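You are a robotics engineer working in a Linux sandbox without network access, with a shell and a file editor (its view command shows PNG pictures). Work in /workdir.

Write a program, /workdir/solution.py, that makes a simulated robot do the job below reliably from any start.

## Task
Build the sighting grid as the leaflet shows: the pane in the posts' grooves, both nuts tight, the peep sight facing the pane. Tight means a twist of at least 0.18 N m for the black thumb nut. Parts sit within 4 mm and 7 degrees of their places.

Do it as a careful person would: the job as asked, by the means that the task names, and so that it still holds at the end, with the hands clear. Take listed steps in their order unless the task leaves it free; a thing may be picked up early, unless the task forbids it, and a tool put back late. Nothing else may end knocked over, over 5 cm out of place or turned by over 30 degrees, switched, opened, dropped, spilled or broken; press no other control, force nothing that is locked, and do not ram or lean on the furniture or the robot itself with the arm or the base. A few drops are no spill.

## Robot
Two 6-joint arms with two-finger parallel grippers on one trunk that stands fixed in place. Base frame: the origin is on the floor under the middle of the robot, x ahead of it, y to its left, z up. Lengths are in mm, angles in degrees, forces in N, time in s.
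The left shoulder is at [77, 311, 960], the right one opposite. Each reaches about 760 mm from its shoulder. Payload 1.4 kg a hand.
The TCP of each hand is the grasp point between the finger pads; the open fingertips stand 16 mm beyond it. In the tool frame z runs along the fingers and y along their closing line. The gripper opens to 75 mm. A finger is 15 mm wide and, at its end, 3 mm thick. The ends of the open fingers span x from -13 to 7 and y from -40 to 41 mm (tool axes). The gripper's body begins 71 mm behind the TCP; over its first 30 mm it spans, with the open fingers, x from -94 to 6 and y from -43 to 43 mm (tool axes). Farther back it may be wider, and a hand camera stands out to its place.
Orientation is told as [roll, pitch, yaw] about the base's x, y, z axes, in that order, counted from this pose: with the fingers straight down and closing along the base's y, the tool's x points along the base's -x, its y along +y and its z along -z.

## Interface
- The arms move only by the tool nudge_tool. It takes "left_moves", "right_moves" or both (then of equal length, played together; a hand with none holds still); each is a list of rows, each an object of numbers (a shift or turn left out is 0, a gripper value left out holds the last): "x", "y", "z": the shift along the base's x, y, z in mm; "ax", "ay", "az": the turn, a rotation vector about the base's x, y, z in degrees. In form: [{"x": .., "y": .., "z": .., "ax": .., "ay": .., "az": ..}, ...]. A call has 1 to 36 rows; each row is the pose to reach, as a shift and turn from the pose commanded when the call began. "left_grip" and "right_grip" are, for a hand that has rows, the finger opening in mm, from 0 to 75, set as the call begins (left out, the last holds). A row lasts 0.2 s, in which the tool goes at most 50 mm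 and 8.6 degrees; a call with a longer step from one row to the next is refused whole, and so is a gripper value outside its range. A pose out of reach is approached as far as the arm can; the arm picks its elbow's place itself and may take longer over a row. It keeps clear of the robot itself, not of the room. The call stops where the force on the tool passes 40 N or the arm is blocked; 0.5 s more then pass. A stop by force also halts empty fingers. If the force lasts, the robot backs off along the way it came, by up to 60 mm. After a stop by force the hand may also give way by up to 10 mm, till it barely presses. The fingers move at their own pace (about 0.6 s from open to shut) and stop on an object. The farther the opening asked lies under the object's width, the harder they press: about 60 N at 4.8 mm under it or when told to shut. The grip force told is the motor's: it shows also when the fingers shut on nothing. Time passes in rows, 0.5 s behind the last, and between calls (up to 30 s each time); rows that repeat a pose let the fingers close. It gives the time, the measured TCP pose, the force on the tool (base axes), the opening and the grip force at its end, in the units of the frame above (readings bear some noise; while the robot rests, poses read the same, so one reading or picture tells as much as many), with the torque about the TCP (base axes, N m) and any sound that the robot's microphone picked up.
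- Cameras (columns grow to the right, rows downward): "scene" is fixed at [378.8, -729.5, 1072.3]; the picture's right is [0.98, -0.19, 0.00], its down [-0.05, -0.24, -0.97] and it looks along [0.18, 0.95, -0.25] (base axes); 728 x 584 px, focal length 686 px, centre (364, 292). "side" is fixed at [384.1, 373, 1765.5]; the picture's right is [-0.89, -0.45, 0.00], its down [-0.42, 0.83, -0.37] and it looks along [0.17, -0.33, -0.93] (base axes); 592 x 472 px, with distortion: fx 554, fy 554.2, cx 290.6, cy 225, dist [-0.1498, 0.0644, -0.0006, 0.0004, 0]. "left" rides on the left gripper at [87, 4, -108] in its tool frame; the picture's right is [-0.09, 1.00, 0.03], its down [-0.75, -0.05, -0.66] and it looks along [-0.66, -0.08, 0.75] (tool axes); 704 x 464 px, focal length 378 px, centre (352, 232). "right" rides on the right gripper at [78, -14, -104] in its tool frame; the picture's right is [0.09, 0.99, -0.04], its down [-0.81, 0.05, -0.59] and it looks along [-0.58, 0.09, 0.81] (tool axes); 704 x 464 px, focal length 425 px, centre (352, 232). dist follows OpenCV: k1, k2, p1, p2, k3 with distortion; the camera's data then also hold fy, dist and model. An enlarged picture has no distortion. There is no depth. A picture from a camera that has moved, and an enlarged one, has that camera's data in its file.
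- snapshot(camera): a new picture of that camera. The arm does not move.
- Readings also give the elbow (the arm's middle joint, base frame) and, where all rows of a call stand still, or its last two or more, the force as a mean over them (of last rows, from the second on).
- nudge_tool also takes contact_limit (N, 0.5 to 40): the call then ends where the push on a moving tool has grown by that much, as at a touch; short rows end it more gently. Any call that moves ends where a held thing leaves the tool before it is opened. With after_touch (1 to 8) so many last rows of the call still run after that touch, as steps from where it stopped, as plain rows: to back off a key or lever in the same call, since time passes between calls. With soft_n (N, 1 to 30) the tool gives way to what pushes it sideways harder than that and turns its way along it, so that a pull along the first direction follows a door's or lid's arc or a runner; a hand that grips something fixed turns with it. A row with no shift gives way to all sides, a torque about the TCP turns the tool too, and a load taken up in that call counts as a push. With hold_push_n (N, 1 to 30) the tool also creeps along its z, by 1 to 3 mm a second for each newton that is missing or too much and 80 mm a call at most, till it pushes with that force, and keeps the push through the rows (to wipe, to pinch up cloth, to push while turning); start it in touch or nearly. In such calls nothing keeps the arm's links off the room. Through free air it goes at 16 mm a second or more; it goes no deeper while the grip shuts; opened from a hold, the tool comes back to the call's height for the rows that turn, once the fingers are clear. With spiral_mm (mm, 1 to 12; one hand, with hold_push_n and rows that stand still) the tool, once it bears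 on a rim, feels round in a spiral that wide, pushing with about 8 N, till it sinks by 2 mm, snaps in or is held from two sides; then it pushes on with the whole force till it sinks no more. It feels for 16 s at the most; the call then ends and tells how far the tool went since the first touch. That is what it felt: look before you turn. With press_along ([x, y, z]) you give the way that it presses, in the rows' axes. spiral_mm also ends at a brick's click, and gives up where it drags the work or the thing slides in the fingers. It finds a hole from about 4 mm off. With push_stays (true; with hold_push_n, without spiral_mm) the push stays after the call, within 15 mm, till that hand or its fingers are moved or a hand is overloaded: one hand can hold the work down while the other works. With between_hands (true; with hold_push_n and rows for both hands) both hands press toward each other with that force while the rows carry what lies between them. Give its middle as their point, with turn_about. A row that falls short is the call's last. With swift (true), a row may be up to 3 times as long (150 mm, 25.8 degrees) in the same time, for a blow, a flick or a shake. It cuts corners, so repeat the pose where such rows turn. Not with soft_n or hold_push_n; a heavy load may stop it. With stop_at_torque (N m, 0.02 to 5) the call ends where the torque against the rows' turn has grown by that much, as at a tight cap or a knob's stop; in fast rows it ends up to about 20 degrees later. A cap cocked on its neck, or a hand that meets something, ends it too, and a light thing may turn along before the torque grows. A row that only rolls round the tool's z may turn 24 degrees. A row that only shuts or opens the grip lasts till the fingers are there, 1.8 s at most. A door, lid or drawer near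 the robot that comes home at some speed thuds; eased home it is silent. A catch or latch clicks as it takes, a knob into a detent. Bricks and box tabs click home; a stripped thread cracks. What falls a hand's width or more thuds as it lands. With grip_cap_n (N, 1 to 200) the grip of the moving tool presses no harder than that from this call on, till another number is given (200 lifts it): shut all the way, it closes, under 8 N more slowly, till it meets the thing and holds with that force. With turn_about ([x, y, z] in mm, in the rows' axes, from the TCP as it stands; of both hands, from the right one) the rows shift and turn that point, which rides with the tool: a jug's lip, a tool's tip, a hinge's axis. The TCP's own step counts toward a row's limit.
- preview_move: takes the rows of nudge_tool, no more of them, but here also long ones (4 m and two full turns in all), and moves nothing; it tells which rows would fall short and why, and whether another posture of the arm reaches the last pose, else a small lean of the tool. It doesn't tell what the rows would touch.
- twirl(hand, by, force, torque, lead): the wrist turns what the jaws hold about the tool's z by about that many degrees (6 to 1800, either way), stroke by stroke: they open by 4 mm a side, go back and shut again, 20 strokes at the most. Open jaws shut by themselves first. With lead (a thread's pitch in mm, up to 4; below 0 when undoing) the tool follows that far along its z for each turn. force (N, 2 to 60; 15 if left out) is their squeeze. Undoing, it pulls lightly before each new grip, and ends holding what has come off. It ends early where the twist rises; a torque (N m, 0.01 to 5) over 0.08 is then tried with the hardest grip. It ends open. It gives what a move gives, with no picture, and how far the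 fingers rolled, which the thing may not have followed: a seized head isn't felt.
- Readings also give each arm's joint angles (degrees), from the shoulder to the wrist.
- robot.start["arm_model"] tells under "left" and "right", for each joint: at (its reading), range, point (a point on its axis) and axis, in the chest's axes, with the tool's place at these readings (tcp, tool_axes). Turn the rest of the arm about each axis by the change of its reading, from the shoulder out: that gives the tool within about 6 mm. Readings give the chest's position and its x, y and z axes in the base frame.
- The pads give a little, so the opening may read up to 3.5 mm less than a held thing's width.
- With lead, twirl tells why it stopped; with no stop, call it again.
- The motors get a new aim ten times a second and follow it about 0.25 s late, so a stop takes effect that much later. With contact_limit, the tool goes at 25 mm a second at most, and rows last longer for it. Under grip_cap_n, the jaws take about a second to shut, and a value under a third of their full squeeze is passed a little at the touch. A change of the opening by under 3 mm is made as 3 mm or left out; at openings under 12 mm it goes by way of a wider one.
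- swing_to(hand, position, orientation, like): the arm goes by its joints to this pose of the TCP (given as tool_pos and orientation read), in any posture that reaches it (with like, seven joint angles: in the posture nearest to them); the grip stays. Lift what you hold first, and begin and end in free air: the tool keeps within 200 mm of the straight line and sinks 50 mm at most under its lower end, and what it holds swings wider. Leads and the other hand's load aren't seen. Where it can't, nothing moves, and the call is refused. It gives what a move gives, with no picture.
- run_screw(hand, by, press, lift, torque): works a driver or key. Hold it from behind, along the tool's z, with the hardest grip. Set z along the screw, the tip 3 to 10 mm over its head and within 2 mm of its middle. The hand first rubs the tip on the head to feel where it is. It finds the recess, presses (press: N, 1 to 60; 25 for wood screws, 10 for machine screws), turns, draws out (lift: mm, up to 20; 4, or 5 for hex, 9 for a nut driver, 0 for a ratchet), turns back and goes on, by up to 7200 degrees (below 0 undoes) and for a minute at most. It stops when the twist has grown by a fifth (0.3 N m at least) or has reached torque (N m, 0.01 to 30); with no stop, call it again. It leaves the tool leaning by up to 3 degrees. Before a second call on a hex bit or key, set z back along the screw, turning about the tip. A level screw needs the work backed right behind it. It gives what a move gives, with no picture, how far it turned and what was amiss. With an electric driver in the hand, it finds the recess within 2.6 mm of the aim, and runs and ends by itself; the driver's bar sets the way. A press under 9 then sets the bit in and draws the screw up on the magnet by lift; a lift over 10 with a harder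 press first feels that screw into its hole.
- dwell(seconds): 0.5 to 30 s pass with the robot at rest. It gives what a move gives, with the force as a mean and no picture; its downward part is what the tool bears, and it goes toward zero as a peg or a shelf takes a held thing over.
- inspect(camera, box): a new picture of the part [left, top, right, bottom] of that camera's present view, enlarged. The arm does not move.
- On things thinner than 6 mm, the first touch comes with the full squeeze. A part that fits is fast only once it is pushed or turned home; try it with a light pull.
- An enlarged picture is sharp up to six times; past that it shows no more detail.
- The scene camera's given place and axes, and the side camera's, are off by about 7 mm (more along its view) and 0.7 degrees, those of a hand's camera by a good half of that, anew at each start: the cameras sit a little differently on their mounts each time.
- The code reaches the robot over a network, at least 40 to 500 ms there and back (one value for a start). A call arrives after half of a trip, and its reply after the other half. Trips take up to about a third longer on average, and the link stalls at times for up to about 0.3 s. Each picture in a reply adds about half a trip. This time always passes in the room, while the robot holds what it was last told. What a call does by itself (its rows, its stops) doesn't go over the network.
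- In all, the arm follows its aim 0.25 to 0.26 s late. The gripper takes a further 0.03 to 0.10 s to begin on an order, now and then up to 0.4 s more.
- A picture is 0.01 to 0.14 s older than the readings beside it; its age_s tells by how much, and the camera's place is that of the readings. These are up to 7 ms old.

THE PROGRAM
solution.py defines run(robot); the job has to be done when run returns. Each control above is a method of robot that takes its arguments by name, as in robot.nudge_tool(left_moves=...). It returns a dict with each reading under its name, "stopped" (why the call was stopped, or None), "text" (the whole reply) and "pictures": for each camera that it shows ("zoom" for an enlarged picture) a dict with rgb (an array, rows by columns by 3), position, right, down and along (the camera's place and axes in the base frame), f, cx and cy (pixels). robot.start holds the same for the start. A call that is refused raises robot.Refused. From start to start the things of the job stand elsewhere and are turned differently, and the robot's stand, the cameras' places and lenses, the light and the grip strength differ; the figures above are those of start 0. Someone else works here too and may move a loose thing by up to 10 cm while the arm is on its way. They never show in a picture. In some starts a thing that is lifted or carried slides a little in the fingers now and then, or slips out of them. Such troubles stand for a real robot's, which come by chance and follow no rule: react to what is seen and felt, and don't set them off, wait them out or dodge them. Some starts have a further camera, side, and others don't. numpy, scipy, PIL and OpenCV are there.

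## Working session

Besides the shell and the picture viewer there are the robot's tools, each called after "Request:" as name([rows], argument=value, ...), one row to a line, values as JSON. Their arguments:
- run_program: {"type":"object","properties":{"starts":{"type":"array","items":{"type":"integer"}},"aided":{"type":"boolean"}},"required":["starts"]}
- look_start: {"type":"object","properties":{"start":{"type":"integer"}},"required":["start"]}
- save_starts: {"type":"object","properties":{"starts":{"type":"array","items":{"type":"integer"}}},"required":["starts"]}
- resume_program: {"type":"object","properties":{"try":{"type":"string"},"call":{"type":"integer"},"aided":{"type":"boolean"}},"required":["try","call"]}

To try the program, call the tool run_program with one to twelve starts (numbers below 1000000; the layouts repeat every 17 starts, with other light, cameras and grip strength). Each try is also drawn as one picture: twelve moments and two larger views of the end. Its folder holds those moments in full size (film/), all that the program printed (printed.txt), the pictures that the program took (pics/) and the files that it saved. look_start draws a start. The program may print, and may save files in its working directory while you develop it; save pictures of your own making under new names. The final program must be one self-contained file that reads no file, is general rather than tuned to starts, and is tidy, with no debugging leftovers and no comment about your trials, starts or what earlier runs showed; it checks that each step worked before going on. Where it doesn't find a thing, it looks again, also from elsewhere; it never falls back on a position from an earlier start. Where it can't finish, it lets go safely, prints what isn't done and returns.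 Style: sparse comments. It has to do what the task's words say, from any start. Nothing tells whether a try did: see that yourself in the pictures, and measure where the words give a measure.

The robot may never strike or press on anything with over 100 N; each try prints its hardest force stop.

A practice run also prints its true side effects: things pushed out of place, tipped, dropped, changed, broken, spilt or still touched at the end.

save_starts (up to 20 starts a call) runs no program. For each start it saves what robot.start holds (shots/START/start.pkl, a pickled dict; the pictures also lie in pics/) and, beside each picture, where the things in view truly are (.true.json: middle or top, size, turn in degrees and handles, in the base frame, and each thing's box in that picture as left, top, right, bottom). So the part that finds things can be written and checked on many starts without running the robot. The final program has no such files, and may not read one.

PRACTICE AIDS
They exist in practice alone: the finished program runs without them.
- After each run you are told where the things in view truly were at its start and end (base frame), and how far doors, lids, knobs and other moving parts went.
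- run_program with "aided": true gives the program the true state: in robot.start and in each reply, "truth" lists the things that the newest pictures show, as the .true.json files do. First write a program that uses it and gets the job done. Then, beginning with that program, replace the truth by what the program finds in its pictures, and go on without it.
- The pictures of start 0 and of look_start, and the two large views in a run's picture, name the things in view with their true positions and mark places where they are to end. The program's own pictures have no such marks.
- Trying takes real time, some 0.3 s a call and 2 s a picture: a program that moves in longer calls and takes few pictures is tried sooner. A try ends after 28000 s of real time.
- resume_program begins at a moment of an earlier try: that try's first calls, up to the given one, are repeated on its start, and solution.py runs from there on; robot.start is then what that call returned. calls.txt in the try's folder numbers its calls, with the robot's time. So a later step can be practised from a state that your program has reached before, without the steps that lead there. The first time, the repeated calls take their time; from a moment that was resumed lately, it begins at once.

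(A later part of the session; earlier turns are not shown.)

```bash
cd /workdir && wc -l src/*.py && cat build.sh
```

```text
   111 src/10_geom.py
    60 src/15_kin.py
   106 src/20_shapes.py
    67 src/25_parts.py
   171 src/30_vision.py
   182 src/40_belief.py
   219 src/50_arm.py
   175 src/60_world.py
   212 src/65_search.py
   144 src/70_plan.py
    83 src/75_seats.py
    80 src/78_choice.py
   253 src/80_work.py
    91 src/85_screw.py
   177 src/90_job.py
  2131 total
#!/bin/bash
cd /workdir
python3 - "$@" <<'P'
import sys,glob
parts=[open(f).read().strip('\n') for f in sorted(glob.glob('src/*.py'))]
open('lib.py','w').write('\n\n\n'.join(parts)+'\n')
parts+=[open(f).read().strip('\n') for f in sys.argv[1:]]
open('solution.py','w').write('\n\n\n'.join(parts)+'\n')
P
python3 -m py_compile solution.py
```

```bash
cd /workdir && cat src/10_geom.py src/15_kin.py src/20_shapes.py src/25_parts.py
```

```text
"""Builds the sighting grid: posts, pane, top rail, thumb nuts, sight stem and peep sight.

Lengths are in mm and angles in radians. Poses are 4 x 4 matrices in the base frame.
"""
import contextlib
import functools
import itertools

import cv2
import numpy as np
from scipy import ndimage
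from scipy.linalg import block_diag
from scipy.spatial import ConvexHull
from scipy.spatial.distance import cdist
from scipy.spatial.transform import Rotation

DEG = np.pi / 180
UP = np.array([0.0, 0.0, 1.0])
FINGERS_DOWN = np.diag([-1.0, 1.0, -1.0])


def rot(axis, angle):
    """Rotation matrices about a coordinate axis, for one angle or an array of them."""
    angle = np.asarray(angle, float)
    i, j = (axis + 1) % 3, (axis + 2) % 3
    R = np.zeros(angle.shape + (3, 3))
    R[..., axis, axis] = 1
    R[..., i, i] = R[..., j, j] = np.cos(angle)
    R[..., j, i] = np.sin(angle)
    R[..., i, j] = -np.sin(angle)
    return R


def pose(p=(0, 0, 0), R=np.eye(3)):
    p, R = np.asarray(p, float), np.asarray(R, float)
    T = np.zeros(np.broadcast_shapes(p.shape[:-1], R.shape[:-2]) + (4, 4))
    T[..., :3, :3], T[..., :3, 3], T[..., 3, 3] = R, p, 1
    return T


def upright(x, y, z, yaw=0.0):
    return pose(np.stack(np.broadcast_arrays(x, y, z), -1), rot(2, yaw))


def inv(T):
    Rt = np.swapaxes(T[..., :3, :3], -1, -2)
    return pose(-(Rt @ T[..., :3, 3:])[..., 0], Rt)


def apply(T, points):
    return points @ np.swapaxes(T[..., :3, :3], -1, -2) + T[..., None, :3, 3]


def at(T, point):
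    return T[..., :3, :3] @ np.asarray(point, float) + T[..., :3, 3]


def exp_rot(v):
    return cv2.Rodrigues(np.asarray(v, float))[0]


def log_rot(R):
    return Rotation.from_matrix(R).as_rotvec()


def moved(T, step):
    """T shifted by step[:3] and turned about its own origin by step[3:], in the outer frame."""
    return pose(T[:3, 3] + step[:3], exp_rot(step[3:]) @ T[:3, :3])


def step_between(A, B):
    return np.r_[B[:3, 3] - A[:3, 3], log_rot(B[:3, :3] @ A[:3, :3].T)]


def lever(d):
    """Turns a step about one point into the same step about a point that lies d farther."""
    A = np.eye(6)
    A[:3, 3:] = [[0, d[2], -d[1]], [-d[2], 0, d[0]], [d[1], -d[0], 0]]
    return A


def axes_of(T):
    return np.kron(np.eye(2), T[:3, :3])


def spread(mm, degrees):
    return np.r_[np.ones(3) * mm, np.ones(3) * degrees * DEG]


def shifted(T, shift):
    return pose(T[..., :3, 3] + shift, T[..., :3, :3])


def yaw_of(T):
    return np.arctan2(T[..., 1, 0], T[..., 0, 0])


def tilt_of(T):
    return np.arccos(np.clip(T[..., 2, 2], -1, 1))


def wrap(angle, period=2 * np.pi):
    return (angle + period / 2) % period - period / 2


def norm(v):
    return np.linalg.norm(v, axis=-1)


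def unit(v):
    return v / np.maximum(norm(v), 1e-9)[..., None]
class Chain:
    """Kinematics of one arm, with both arms' joints counted in the right arm's sense."""

    def __init__(self, start, side):
        model = start["arm_model"][side]
        joints = [0, 1, 3, 4, 5, 6]
        mirror = 1 if side == "right" else -1
        self.sense = np.array([mirror, 1, 1, 1, mirror, mirror])
        self.zero = np.array([0, 0, 0, 0, 90, 0])
        point, axis = np.array(model["point"])[joints], np.array(model["axis"])[joints]
        ends = self.from_readings(np.array(model["range"]).T)
        self.low, self.high = ends.min(0), ends.max(0)
        wrist = point[4] + axis[4] * ((point[5] - point[4]) @ axis[4])
        upper, fore = point[2] - point[1], point[3] - point[2]
        self.root = np.round(np.r_[point[0, :2], point[1, 2]] + start["chest position"])
        self.offset = norm(point[1, :2] - point[0, :2])
        self.upper, self.fore, self.link = norm(upper), norm(fore), norm(wrist - point[3])
        self.bend = self.from_readings(model["at"])[2] - np.arccos(unit(upper) @ unit(fore))
        self.tool = np.array(model["tool_axes"]) @ (model["tcp"] - wrist)

    def from_readings(self, angles):
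        return (np.asarray(angles, float)[..., [0, 1, 3, 4, 5, 6]] - self.zero) * self.sense * DEG

    def frames(self, q):
        """The frames of the six links and of the tool, stacked along the third last axis."""
        q = np.asarray(q, float)
        steps = [pose(self.root, rot(2, q[..., 0])),
                 pose((self.offset, 0, 0), rot(1, q[..., 1])),
                 pose((0, 0, self.upper), rot(1, q[..., 2] - self.bend)),
                 pose((0, 0, self.fore), rot(1, q[..., 3] + self.bend)),
                 pose((0, 0, self.link), rot(0, q[..., 4])),
                 pose((0, 0, 0), rot(2, q[..., 5])),
                 pose(self.tool)]
        return np.stack(list(itertools.accumulate(steps, np.matmul)), axis=-3)

    def forward(self, q):
        return self.frames(q)[..., 6, :, :]

    def jacobian(self, q):
        F = self.frames(q)
        axes = F[range(6), :3, [2, 1, 1, 1, 0, 2]]
        return np.c_[np.cross(axes, F[6, :3, 3] - F[:6, :3, 3]), axes].T

    def inverse(self, T):
        """Joint angles for tool poses, and the angle they leave to the nearest limit."""
        R = T[..., :3, :3]
        wrist = T[..., :3, 3] - R @ self.tool - self.root
        turn = np.arctan2(wrist[..., 1], wrist[..., 0])
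        L = rot(2, -turn) @ R
        pitch = np.arctan2(L[..., 0, 2], L[..., 2, 2]) % (2 * np.pi)
        lean = -np.arcsin(np.clip(L[..., 1, 2], -1, 1))
        roll = np.arctan2(L[..., 1, 0], L[..., 1, 1])
        out = norm(wrist[..., :2]) - self.offset - self.link * np.sin(pitch)
        up = wrist[..., 2] - self.link * np.cos(pitch)
        cos = (out ** 2 + up ** 2 - self.upper ** 2 - self.fore ** 2) / (2 * self.upper * self.fore)
        elbow = np.arccos(np.clip(cos, -1, 1))
        shoulder = np.arctan2(out, up) - np.arctan2(self.fore * np.sin(elbow), self.upper + self.fore * np.cos(elbow))
        q = np.stack([turn, shoulder, elbow + self.bend, pitch - shoulder - elbow - self.bend, lean, roll], -1)
        room = np.minimum(q - self.low, self.high - q).min(-1)
        return q, np.minimum(room, np.where(cos < 1, elbow, 1 - cos) - 12 * DEG)
def square(w, d=None, x=0.0, y=0.0):
    return np.array([[1, -1], [1, 1], [-1, 1], [-1, -1]]) * [w / 2, (d or w) / 2] + [x, y]


def circle(diameter, x=0.0, y=0.0, sides=24):
    a = np.arange(sides) * 2 * np.pi / sides
    return np.c_[np.cos(a), np.sin(a)] * diameter / 2 * (1 + (np.pi / sides) ** 2 / 3) + [x, y]


class Solid:
    """The convex hull of some corners."""

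    def __init__(self, corners):
        self.corners = np.asarray(corners, float)
        self.planes = np.unique(ConvexHull(self.corners).equations.round(6), axis=0)

    def outside(self, points):
        """How far each point is outside, at the least."""
        return (points @ self.planes[:, :3].T + self.planes[:, 3]).max(-1)

    def blocks(self, eye, points, margin):
        """Whether it lies between the eye and each point."""
        normal, offset = self.planes[:, :3], self.planes[:, 3] - margin
        a, b = normal @ eye + offset, points @ normal.T + offset
        t = a / np.where(np.abs(a - b) < 1e-9, 1e-9, a - b)
        enter = np.where((a > 0) & (b <= 0), t, 0).max(1)
        leave = np.where((a <= 0) & (b > 0), t, 1).min(1)
        return (enter < leave) & ~((a > 0) & (b > 0)).any(1)


class Shape:
    """A part as solids, and as points along the edges that a camera can see."""

    SPACING = 0.8

    def __init__(self, colour, period=2 * np.pi):
        self.colour, self.period = colour, period
        self.solids, self.boxes, self.rests, self.marks, self.berths = [], [], [], [], []
        self.edges = np.zeros((0, 17))

    def add(self, outline, low, high, T=np.eye(4), plain=False):
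        """A prism. A plain one shows only its contour."""
        rings = [apply(T, np.c_[outline, np.full(len(outline), z)]) for z in (low, high)]
        corners = np.vstack(rings)
        self.boxes.append((corners.min(0), corners.max(0)))
        self.solids.append(Solid(corners))
        sides = unit(np.cross(np.roll(rings[0], -1, 0) - rings[0], rings[1] - rings[0]))
        for i in range(len(outline)):
            j = (i + 1) % len(outline)
            self.line(rings[0][i], rings[0][j], sides[i], -T[:3, 2], plain)
            self.line(rings[1][i], rings[1][j], sides[i], T[:3, 2], plain)
            if np.cross(sides[i], sides[j]) @ T[:3, 2] > 0:
                self.line(rings[0][j], rings[1][j], sides[i], sides[j], plain or len(outline) > 12)
        return self

    def hole(self, outline, z):
        """The rim of a dark opening in a top face."""
        ring = np.c_[outline, np.full(len(outline), z)]
        for a, b in zip(ring, np.roll(ring, -1, 0)):
            self.line(a, b, UP, UP, False, unit(np.cross(UP, b - a)))
        return self

    def mark(self, point, normal, aside):
        """A dark spot on a face, which is lighter to both sides of it. It tells which way round the part is."""
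        self.marks.append(np.array([point, normal, aside], float))
        return self

    def resting(self, period, about_x=0, about_y=0):
        """A way to lie on the table, which looks the same again after a turn by period."""
        R = rot(0, about_x * DEG) @ rot(1, about_y * DEG)
        self.rests.append((pose((*-(R @ self.middle)[:2], -(self.corners @ R[2]).min()), R), period))
        return self

    def line(self, a, b, face1, face2, plain, dark=(0, 0, 0)):
        n = max(1, round(norm(b - a) / self.SPACING))
        points = a + (b - a) * ((np.arange(n) + 0.5) / n)[:, None]
        rest = np.r_[unit(b - a), face1, face2, dark, plain, norm(b - a) / n]
        self.edges = np.vstack([self.edges, np.c_[points, np.tile(rest, (n, 1))]])

    def corners(self):
        return np.vstack([s.corners for s in self.solids])

    def middle(self):
        return (self.corners.min(0) + self.corners.max(0)) / 2

    def radius(self):
        return norm(self.corners - self.middle).max()

    def sketch(self):
        """A few points that span the part."""
        points = self.edges[:, :3]
        return points[np.unique(np.round(points / 12), axis=0, return_index=True)[1]]

    def core(self):
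        """A few points well inside the part."""
        points = np.random.default_rng(0).uniform(self.corners.min(0), self.corners.max(0), (2000, 3))
        depth = -np.min([solid.outside(points) for solid in self.solids], 0)
        points, chosen = points[depth > max(1, 0.15 * depth.max())], [0]
        while len(chosen) < 32:
            chosen.append(cdist(points, points[chosen]).min(1).argmax())
        return points[chosen] + 0.08 * (self.middle - points[chosen])
BASE_TOP = 22.0
POST_X, POST_Y, STEM_Y = 74.0, 48.0, -52.0
TENON, POST_TOP, THREAD_TOP, STUD_TOP = 16.0, 126.0, 147.5, 155.0
PANE_HEIGHT, RAIL_HEIGHT, NUT_HEIGHT = 108.0, 15.0, 16.0
STEM_TOP, PIN_TOP = 42.0, 53.0
ON_EDGE = pose(R=rot(0, np.pi / 2))
GROOVED = np.array([[12, -12], [12, -2.2], [6.2, -2.2], [6.2, 2.2], [12, 2.2], [12, 12], [-12, 12], [-12, -12]])

BASE = (Shape("wood").add(square(200, 150), 0, BASE_TOP)
        .hole(square(17.2, x=POST_X, y=POST_Y), BASE_TOP)
        .hole(square(17.2, x=-POST_X, y=POST_Y), BASE_TOP)
        .hole(square(12.9, y=STEM_Y), BASE_TOP))
POST = (Shape("wood").add(GROOVED, TENON, POST_TOP)
        .add(square(16), 0.6, TENON, plain=True)
        .add(circle(5.8), POST_TOP, STUD_TOP - 0.5, plain=True))
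PANE = (Shape("black", np.pi)
        .add(square(10, 3, x=62), 0, PANE_HEIGHT, plain=True).add(square(10, 3, x=-62), 0, PANE_HEIGHT, plain=True)
        .add(square(134, 3), 0, 7, plain=True).add(square(134, 3), PANE_HEIGHT - 7, PANE_HEIGHT, plain=True)
        .add(square(120, 1), 4, PANE_HEIGHT - 4, plain=True))
RAIL = (Shape("wood", np.pi).add(square(176, 24), 0, RAIL_HEIGHT)
        .hole(circle(7.6, POST_X), RAIL_HEIGHT).hole(circle(7.6, -POST_X), RAIL_HEIGHT))
NUT = (Shape("black", 0).add(circle(25.7), 5.8, NUT_HEIGHT - 0.8).add(circle(15.8), 0, 5.8, plain=True)
       .hole(circle(6.8), NUT_HEIGHT))
STEM = (Shape("wood", np.pi / 2).add(square(18), TENON, STEM_TOP)
        .add(square(12), 0.6, TENON, plain=True)
        .add(square(8), STEM_TOP, PIN_TOP - 0.5, plain=True))
PEEP = Shape("brass", np.pi).add(square(18), 0, 16.8).add(circle(28.2, y=30), -2, 2, ON_EDGE)
HOLDER = Shape("white", np.pi).add(square(56, 176), 0, 21)
STAND = Shape("white", np.pi).add(square(60, 156), 0, 24)
TRUNK = (Shape("black").add(square(245, 880, x=42.5), 795, 880).add(square(110, 100, x=-5), 880, 1700)
         .add(square(110, 100, 65, 300), 880, 1000).add(square(110, 100, 65, -300), 880, 1000))

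for spot in ((POST_X, POST_Y), (-POST_X, POST_Y), (0, STEM_Y)):
    BASE.mark((*spot, BASE_TOP), UP, (16, 0, 0))
for level in range(40, 125, 12):
    POST.mark((12, 0, level), (1, 0, 0), (0, 7, 0))

HOLDER.berths = [(POST, pose((0, y, 5))) for y in (-62, 0, 62)]
STAND.berths = [(PANE, upright(0, 0, 4, np.pi / 2))]

BASE.resting(np.pi)
HOLDER.resting(np.pi)
STAND.resting(np.pi)
POST.resting(2 * np.pi, about_y=90)
RAIL.resting(np.pi)
NUT.resting(0).resting(0, 180).resting(2 * np.pi, 90)
STEM.resting(np.pi / 2).resting(2 * np.pi, 90)
PEEP.resting(np.pi).resting(2 * np.pi, 97).resting(2 * np.pi, about_y=80.5)

FINGER_BACK = np.array([[7, 2.3, 15], [7, 4.5, 4], [7, 6.1, -8], [7, 12.7, -25], [7, 21.6, -46], [7, 24.7, -60]])
FINGER_SLOPE = np.array([[7, 0, 16], [-4.6, 0, 16], [-10.3, 0, 10], [-18.7, 0, 0], [-26.9, 0, -13], [-43.8, 0, -38]])


def finger_shape(side):
    """A finger, with its pad in the plane y = 0."""
    shape, mirror = Shape("black"), np.array([1.0, side, 1.0])
    x, y, _ = np.eye(3)
    for line, faces in ((FINGER_BACK * mirror, (x, x)), (FINGER_SLOPE * mirror, (y, -y))):
        for a, b in zip(line, line[1:]):
            shape.line(a, b, *faces, False)
    root = [[7, 0, -62], [-66, 0, -62], [-66, 12, -62]]
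    shape.solids.append(Solid(np.vstack([FINGER_BACK, FINGER_SLOPE, root]) * mirror))
    return shape


FINGERS = {side: finger_shape(side) for side in (1, -1)}
PALM = Shape("black").add(square(106, 90, x=-44), -90, -59)
```

```bash
cd /workdir && cat src/30_vision.py src/40_belief.py
```

```text
class Picture:
    """A picture without distortion, with the camera's pose as the robot tells it."""

    BINS = 8

    def __init__(self, camera, data, stances=()):
        self.camera, self.stances = camera, stances
        self.f, self.centre = data["f"], np.array([data["cx"], data["cy"]]) - 0.5
        self.rgb = np.ascontiguousarray(data["rgb"])
        self.bend = data.get("dist", (0, 0))[:2]
        if "dist" in data:
            given, wanted = (np.array([[self.f, 0, self.centre[0]], [0, fy, self.centre[1]], [0, 0, 1]])
                             for fy in (data["fy"], self.f))
            self.rgb = cv2.undistort(self.rgb, given, np.asarray(data["dist"], float), None, wanted)
        self.size = np.array(self.rgb.shape[1::-1])
        u, _, v = np.linalg.svd(np.c_[data["right"], data["down"], data["along"]])
        self.told = pose(data["position"], u @ v)

    def project(self, points):
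        """Pixels of points that are given in the camera's frame."""
        return self.centre + self.f * points[..., :2] / np.maximum(points[..., 2:], 1.0)

    def through_lens(self, point):
        """The pixel of a point in the picture as the camera takes it."""
        r2 = (point[:2] @ point[:2]) / point[2] ** 2
        return self.centre + (self.project(point) - self.centre) * (1 + self.bend[0] * r2 + self.bend[1] * r2 ** 2)

    def holds(self, pixels, margin=0):
        return ((pixels >= margin) & (pixels <= self.size - 1 - margin)).all(-1)

    def smooth(self):
        return cv2.GaussianBlur(np.float32(255 * (np.arange(256) / 255) ** 0.75)[self.rgb], (0, 0), 0.8)

    def rays(self, step):
        """Directions in the camera's frame for every step-th pixel."""
        pixels = np.stack(np.meshgrid(*(np.arange(0, n, step) for n in self.size)), -1) + (step - 1) / 2
        return np.dstack([(pixels - self.centre) / self.f, np.ones(pixels.shape[:2])])

    def edge_distance(self):
        """For each direction of an edge's normal, the distance to the nearest such edge."""
        soft = cv2.GaussianBlur(self.smooth, (0, 0), 0.7)
        dx, dy = (cv2.Sobel(soft, cv2.CV_32F, i, 1 - i) for i in (1, 0))
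        xx, yy, xy = (np.einsum("ijk,ijk->ij", a, b) for a, b in ((dx, dx), (dy, dy), (dx, dy)))
        angle, strength = np.arctan2(2 * xy, xx - yy) / 2, np.sqrt(xx + yy)
        edges = cv2.Canny(np.int16(strength * np.cos(angle)), np.int16(strength * np.sin(angle)), 45, 70, L2gradient=True) > 0
        sector = np.where(edges, np.floor(angle / np.pi * self.BINS) % self.BINS, -1).astype(np.int8)
        return np.stack([cv2.distanceTransform(np.uint8((sector != k) & (sector != (k - 1) % self.BINS)), cv2.DIST_L2, 3)
                         for k in range(self.BINS)])

    def edge_score(self, pixels, normals, reach):
        """Near 1 for pixels that lie on an edge of their direction, 0 beyond reach of one."""
        sector = np.round(np.arctan2(normals[..., 1], normals[..., 0]) / np.pi * self.BINS).astype(int) % self.BINS
        u, v = np.moveaxis(np.clip(pixels + 0.5, 0, self.size - 1).astype(int), -1, 0)
        return np.where(self.holds(pixels), np.maximum(1 - self.edge_distance[sector, v, u] / reach, 0), 0.2)


def behind_balls(eye, points, balls):
    rays, centres = points - eye, balls[:, :3] - eye
    along = unit(rays) @ centres.T
    reach = np.clip(along, 0, norm(rays)[:, None])
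    return ((centres ** 2).sum(1) - 2 * reach * along + reach ** 2 < balls[:, 3] ** 2).any(1)


def hidden(eye, points, solids, balls):
    """Whether any of the solids (shape, pose, margin) or balls lies between the eye and each point."""
    covered, rays = behind_balls(eye, points, balls), unit(points - eye)
    for shape, T, margin in solids:
        middle = at(T, shape.middle) - eye
        near = np.flatnonzero(~covered & (middle @ middle - (rays @ middle) ** 2 < (shape.radius + 2 * abs(margin)) ** 2))
        if len(near):
            local_eye, local = at(inv(T), eye), apply(inv(T), points[near])
            covered[near] = np.any([solid.blocks(local_eye, local, margin) for solid in shape.solids], 0)
    return covered


class Outline:
    """The edges of one part where a picture should show them."""

    def __init__(self, picture, eye, shape, T, solids, balls, gap=5.0):
        self.picture = picture
        e = shape.edges
        M = inv(eye) @ T
        points = apply(M, e[:, :3])
        to_eye = unit(inv(M)[:3, 3] - e[:, :3])
        face1, face2 = (to_eye * e[:, 6:9]).sum(1), (to_eye * e[:, 9:12]).sum(1)
        contour = face1 * face2 <= 0
        pixels = picture.project(points)
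        length = norm(picture.project(points + 0.1 * e[:, 3:6] @ M[:3, :3].T) - pixels) * 10 * e[:, 16]
        keep = contour | ((np.minimum(face1, face2) > 0.12) & (e[:, 15] == 0))
        keep &= (points[:, 2] > 20) & picture.holds(pixels, 4)
        gap = np.clip(length[keep].sum() / 60, 2.0, max(gap, length[keep].sum() / 400))
        keep &= np.arange(len(e)) * 0.618034 % 1 < length / gap
        index = np.flatnonzero(keep)
        index = index[~hidden(eye[:3, 3], apply(T, e[index, :3]), solids, balls)]
        self.points, self.tangents = e[index, :3], e[index, 3:6]
        self.dark = e[index, 12:15]
        self.place(eye, T)

    def __len__(self):
        return len(self.points)

    def place(self, eye, T):
        """Sets the pixels, their normals, and how they move with a step of the part."""
        lever = self.points @ T[:3, :3].T
        points = (lever + T[:3, 3] - eye[:3, 3]) @ eye[:3, :3]
        self.pixels = self.picture.project(points)
        depth = np.maximum(points[:, 2:], 1.0)
        slide = (eye[:3, :2].T - (points[:, :2] / depth)[:, :, None] * eye[:3, 2]) * (self.picture.f / depth)[:, :, None]
        self.scale = self.picture.f / depth[:, 0]
        self.flow = np.concatenate([slide, np.cross(lever[:, None], slide)], 2)
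        along = unit(np.einsum("nij,nj->ni", slide, self.tangents @ T[:3, :3].T))
        self.normals = np.c_[-along[:, 1], along[:, 0]]
        self.rows = np.einsum("ni,nij->nj", self.normals, self.flow)
        self.polarity = np.sign((self.rows[:, :3] * (self.dark @ T[:3, :3].T)).sum(1))

    def search(self, reach):
        """Finds the steps in colour along each normal."""
        self.offsets = np.arange(-reach - 2, reach + 3, dtype=float)
        across = self.pixels[:, None] + self.offsets[:, None] * self.normals[:, None]
        along = np.c_[self.normals[:, 1], -self.normals[:, 0]][:, None]
        profile = np.mean([cv2.remap(self.picture.smooth, np.float32(across + k * along), None, cv2.INTER_LINEAR,
                                     borderMode=cv2.BORDER_REPLICATE) for k in (-1.5, 0, 1.5)], 0)
        slope = (profile[:, 2:] - profile[:, :-2]) / 2
        size = norm(slope)
        before, here, after = size[:, :-2], size[:, 1:-1], size[:, 2:]
        peak = (here >= before) & (here > after) & (slope[:, 1:-1].sum(2) * self.polarity[:, None] <= 0)
        self.strength = peak * np.clip((here - 2) / 7, 0, 1) * np.sqrt(here / (here.max(1, keepdims=True) + 1e-6))
        self.offsets = self.offsets[2:-2] + peak * (before - after) / np.minimum(2 * (before + after - 2 * here), -1e-6)
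        self.origin = self.pixels

    def match(self, width):
        """For each point, the way to the likeliest step and how well that fits."""
        way = self.offsets - ((self.pixels - self.origin) * self.normals).sum(1)[:, None]
        weight = self.strength / (1 + (way / width) ** 2) ** 2
        best = np.arange(len(way)), weight.argmax(1)
        return way[best], weight[best]

    def evidence(self, width):
        """The normal equations for a step of the part, and the share found of its worst direction of edges."""
        way, weight = self.match(width * max(1.0, 0.3 * self.scale.mean()))
        found, sought = (self.normals.T @ (self.normals * w[:, None]) + 2 * w.mean() * np.eye(2)
                         for w in (weight, np.ones(len(self))))
        self.quality = np.linalg.eigvals(np.linalg.solve(sought, found)).real.min()
        weight = weight * min(0.5, 30 / len(self)) / (0.4 ** 2 + (0.15 * self.scale) ** 2)
        return self.rows.T @ (self.rows * weight[:, None]), self.rows.T @ (weight * way), self.quality


def best_shift(outlines, flows, rng):
    """The mix of the modes in flows (each one standard deviation) that lays the outlines best on edges."""
    across = np.vstack([np.einsum("ni,nij->nj", o.normals, flow) for o, flow in zip(outlines, flows)])
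    power, modes = np.linalg.eigh(across.T @ across / len(across))
    size, modes = np.sqrt(np.maximum(power[:-9:-1], 1e-9)), modes[:, :-9:-1]
    if size[0] < 0.8:
        return np.zeros(len(modes))
    telling = ((across @ modes) ** 2 / (size ** 2 + 0.5)).sum(1) + 0.2
    picks = np.split(rng.random(len(across)) < 170 * telling / telling.sum(), np.cumsum([len(o) for o in outlines])[:-1])
    flows = [np.float32(flow[pick] @ modes).reshape(-1, len(size)).T for flow, pick in zip(flows, picks)]
    reach = np.clip(size[0] / 1.8, 3, 14)
    tries = rng.normal(size=(int(np.clip(40 * np.prod(1 + 2 * size / reach), 300, 6000)), len(size))) * 1.3
    tries[0] = 0
    while True:
        score = np.hstack([o.picture.edge_score(np.float32(o.pixels[pick]) + (np.float32(tries) @ flow).reshape(len(tries), -1, 2),
                                                o.normals[pick], reach)
                           for o, flow, pick in zip(outlines, flows, picks)]).mean(1)
        best = tries[np.argsort(0.004 * (tries ** 2).sum(1) - score)[:16]]
        if reach <= 2.0:
            return modes @ best[0]
        tries = np.vstack([best, np.repeat(best, 30, 0) + rng.normal(size=(480, len(size))) * np.minimum(0.25 * reach / size, 0.6)])
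        reach *= 0.8
class Belief:
    """A Kalman filter for corrections to everything that is only roughly known."""

    def __init__(self):
        self.P, self.members = np.zeros((0, 0)), []

    def enrol(self, member, deviation):
        self.members.append(member)
        self.P = block_diag(self.P, np.diag(np.square(deviation)))
        return slice(len(self.P) - len(deviation), len(self.P))

    def correct(self, step):
        for member in self.members:
            member.correct(step[member.span])

    def state(self):
        return [member.local.copy() for member in self.members], self.P.copy()

    def restore(self, state):
        for member, local in zip(self.members, state[0]):
            member.local = local.copy()
        self.P = state[1].copy()

    def replace(self, span, slopes):
        """The members of span become this linear function of the state."""
        self.P[span] = slopes @ self.P
        self.P[:, span] = self.P @ slopes.T

    def given(self, information):
        P = np.linalg.solve(np.eye(len(self.P)) + self.P @ information, self.P)
        return (P + P.T) / 2

    def measure(self, slopes, miss, deviation):
        """Learns that the linear function slopes of the state is miss."""
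        J = slopes / deviation[:, None]
        self.P = self.given(J.T @ J)
        self.correct(self.P @ J.T @ (miss / deviation))

    def root(self):
        values, vectors = np.linalg.eigh(self.P)
        return vectors * np.sqrt(np.maximum(values, 0))


class Frame:
    """An uncertain pose within a parent frame. Its corrections go along its own axes."""

    def __init__(self, belief, parent, local, deviation):
        self.belief, self.parent, self.local = belief, parent, local
        self.span = belief.enrol(self, deviation)

    @property
    def T(self):
        return self.parent.T @ self.local if self.parent else self.local

    @property
    def place(self):
        return self.T[:3, 3]

    def correct(self, step):
        self.local = self.local @ pose(step[:3], exp_rot(step[3:]))

    def slopes(self, point):
        """How the state moves the frame, as a step about a point."""
        T = self.T
        J = self.parent.slopes(point) if self.parent else np.zeros((6, len(self.belief.P)))
        J[:, self.span] += lever(point - T[:3, 3]) @ axes_of(T)
        return J

    def slopes_from(self, other):
        return self.slopes(self.place) - other.slopes(self.place)

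    def doubt(self, other, point):
        """Standard deviations of the pose as seen from another frame, about a point."""
        J = self.slopes(point) - other.slopes(point)
        return np.sqrt(np.abs(((J @ self.belief.P) * J).sum(1)))

    def confine(self, other, T, deviation, about=None):
        """Learns that it lies near a pose that goes with another frame, along the axes of about."""
        about = T if about is None else about
        M = axes_of(about).T @ lever(about[:3, 3] - self.place)
        self.belief.measure(M @ self.slopes_from(other), M @ step_between(self.T, T), deviation)

    def attach(self, parent):
        T = self.T
        self.belief.replace(self.span, axes_of(T).T @ self.slopes_from(parent))
        self.parent, self.local = parent, inv(parent.T) @ T

    def relabel(self, turn):
        """Turns the frame about its origin by a known amount."""
        self.belief.replace(self.span, axes_of(turn).T @ np.eye(len(self.belief.P))[self.span])
        self.local = self.local @ turn

    def loosen(self, deviation, about=None):
        """Allows for an unseen move, along the axes of the pose about and about its origin."""
        T = self.T
        about = T if about is None else about
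        M = axes_of(T).T @ lever(T[:3, 3] - about[:3, 3]) @ axes_of(about) * deviation
        self.belief.P[self.span, self.span] += M @ M.T

    def assume(self, parent, T, deviation, about=None):
        """Forgets what was known and starts from a guess."""
        self.belief.replace(self.span, np.zeros((6, len(self.belief.P))))
        self.parent, self.local = parent, inv(parent.T) @ T
        self.loosen(deviation, about)


class Thing(Frame):
    def __init__(self, name, shape, parent, local=np.eye(4), deviation=np.zeros(6)):
        super().__init__(parent.belief, parent, local, deviation)
        self.name, self.shape, self.seat = name, shape, None

    @property
    def middle(self):
        return at(self.T, self.shape.middle)


class Joints:
    """The true angles of an arm's joints: the readings plus offset, gain, sag, play and a rest that wanders."""

    MASSES = [(1, 1.5, (0, 0, 132)), (2, 1.0, (0, 0, 125)), (3, 0.47, (-50, 0, 60)), (4, 0.37, (0, 0, 0)),
              (5, 0.7, (0, 0, 80))]
    USUAL = np.array([0, 30, 85, 40, 0, 0]) * DEG
    PLAY_LAG = np.array([0.15, 1.0, 0.7, 0.7, 0.5, 0.6]) * DEG
    WANDER = np.array([0.06, 0.08, 0.08, 0.15, 0.15, 0.15]) * DEG

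    def __init__(self, belief, chain):
        self.belief, self.chain = belief, chain
        self.shoulder = Frame(belief, None, pose(chain.root), spread((8, 8, 3), 0.4))
        self.local = DEG * np.array([[0] * 6, [0] * 6, [0, 0.1, 0.05, 0.4, 0.1, 0],
                                     [-0.19, -0.07, -0.03, -0.04, -0.11, -0.09], [0] * 6])
        deviation = DEG * np.array([[1, 1, 1, 2.2, 1.3, 1.3], [0.4] * 6, [0, 0.06, 0.08, 0.25, 0.25, 0],
                                    [0.03] * 6, self.WANDER / DEG])
        self.span = belief.enrol(self, deviation.ravel())
        self.read = self.seen_at = self.USUAL
        self.present = self.causes(self.read, np.zeros(6))

    def weight(self, q):
        """Roughly the torque of gravity on each joint, in N m."""
        F = self.chain.frames(q)
        axes, torque = F[range(6), :3, [2, 1, 1, 1, 0, 2]], np.zeros(6)
        for link, mass, centre in self.MASSES:
            arm = at(F[link], centre) - F[:link + 1, :3, 3]
            torque[:link + 1] += 0.00981 * mass * (arm[:, 0] * axes[:link + 1, 1] - arm[:, 1] * axes[:link + 1, 0])
        return torque

    def causes(self, q, lag):
        return np.array([np.ones(6), q - self.USUAL, self.weight(q), np.tanh(lag / self.PLAY_LAG), np.ones(6)])

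    def to_reading(self, q):
        return q - (self.local * self.causes(q - self.local[0], np.zeros(6))).sum(0)

    @property
    def q(self):
        return self.read + (self.local * self.present).sum(0)

    @property
    def mount(self):
        return self.shoulder.T @ pose(-self.chain.root)

    @property
    def T(self):
        return self.mount @ self.chain.forward(self.q)

    def jacobian(self, point):
        return lever(point - self.T[:3, 3]) @ axes_of(self.mount) @ self.chain.jacobian(self.q)

    def slopes(self, point):
        J = self.shoulder.slopes(point)
        J[:, self.span] += np.tile(self.jacobian(point), len(self.local)) * self.present.ravel()
        return J

    def correct(self, step):
        self.local = self.local + step.reshape(self.local.shape)

    def wander(self):
        """Lets the unexplained rest fade by how far the arm has gone since it was last seen."""
        way, self.seen_at = norm(self.read - self.seen_at), self.read
        if way > 0:
            keep, rest = 0.92 * np.exp(-way / 0.6), slice(self.span.stop - 6, self.span.stop)
            self.local[-1] *= keep
            self.belief.replace(rest, keep * np.eye(len(self.belief.P))[rest])
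            self.belief.P[rest, rest] += np.diag((1 - keep ** 2) * self.WANDER ** 2)
```

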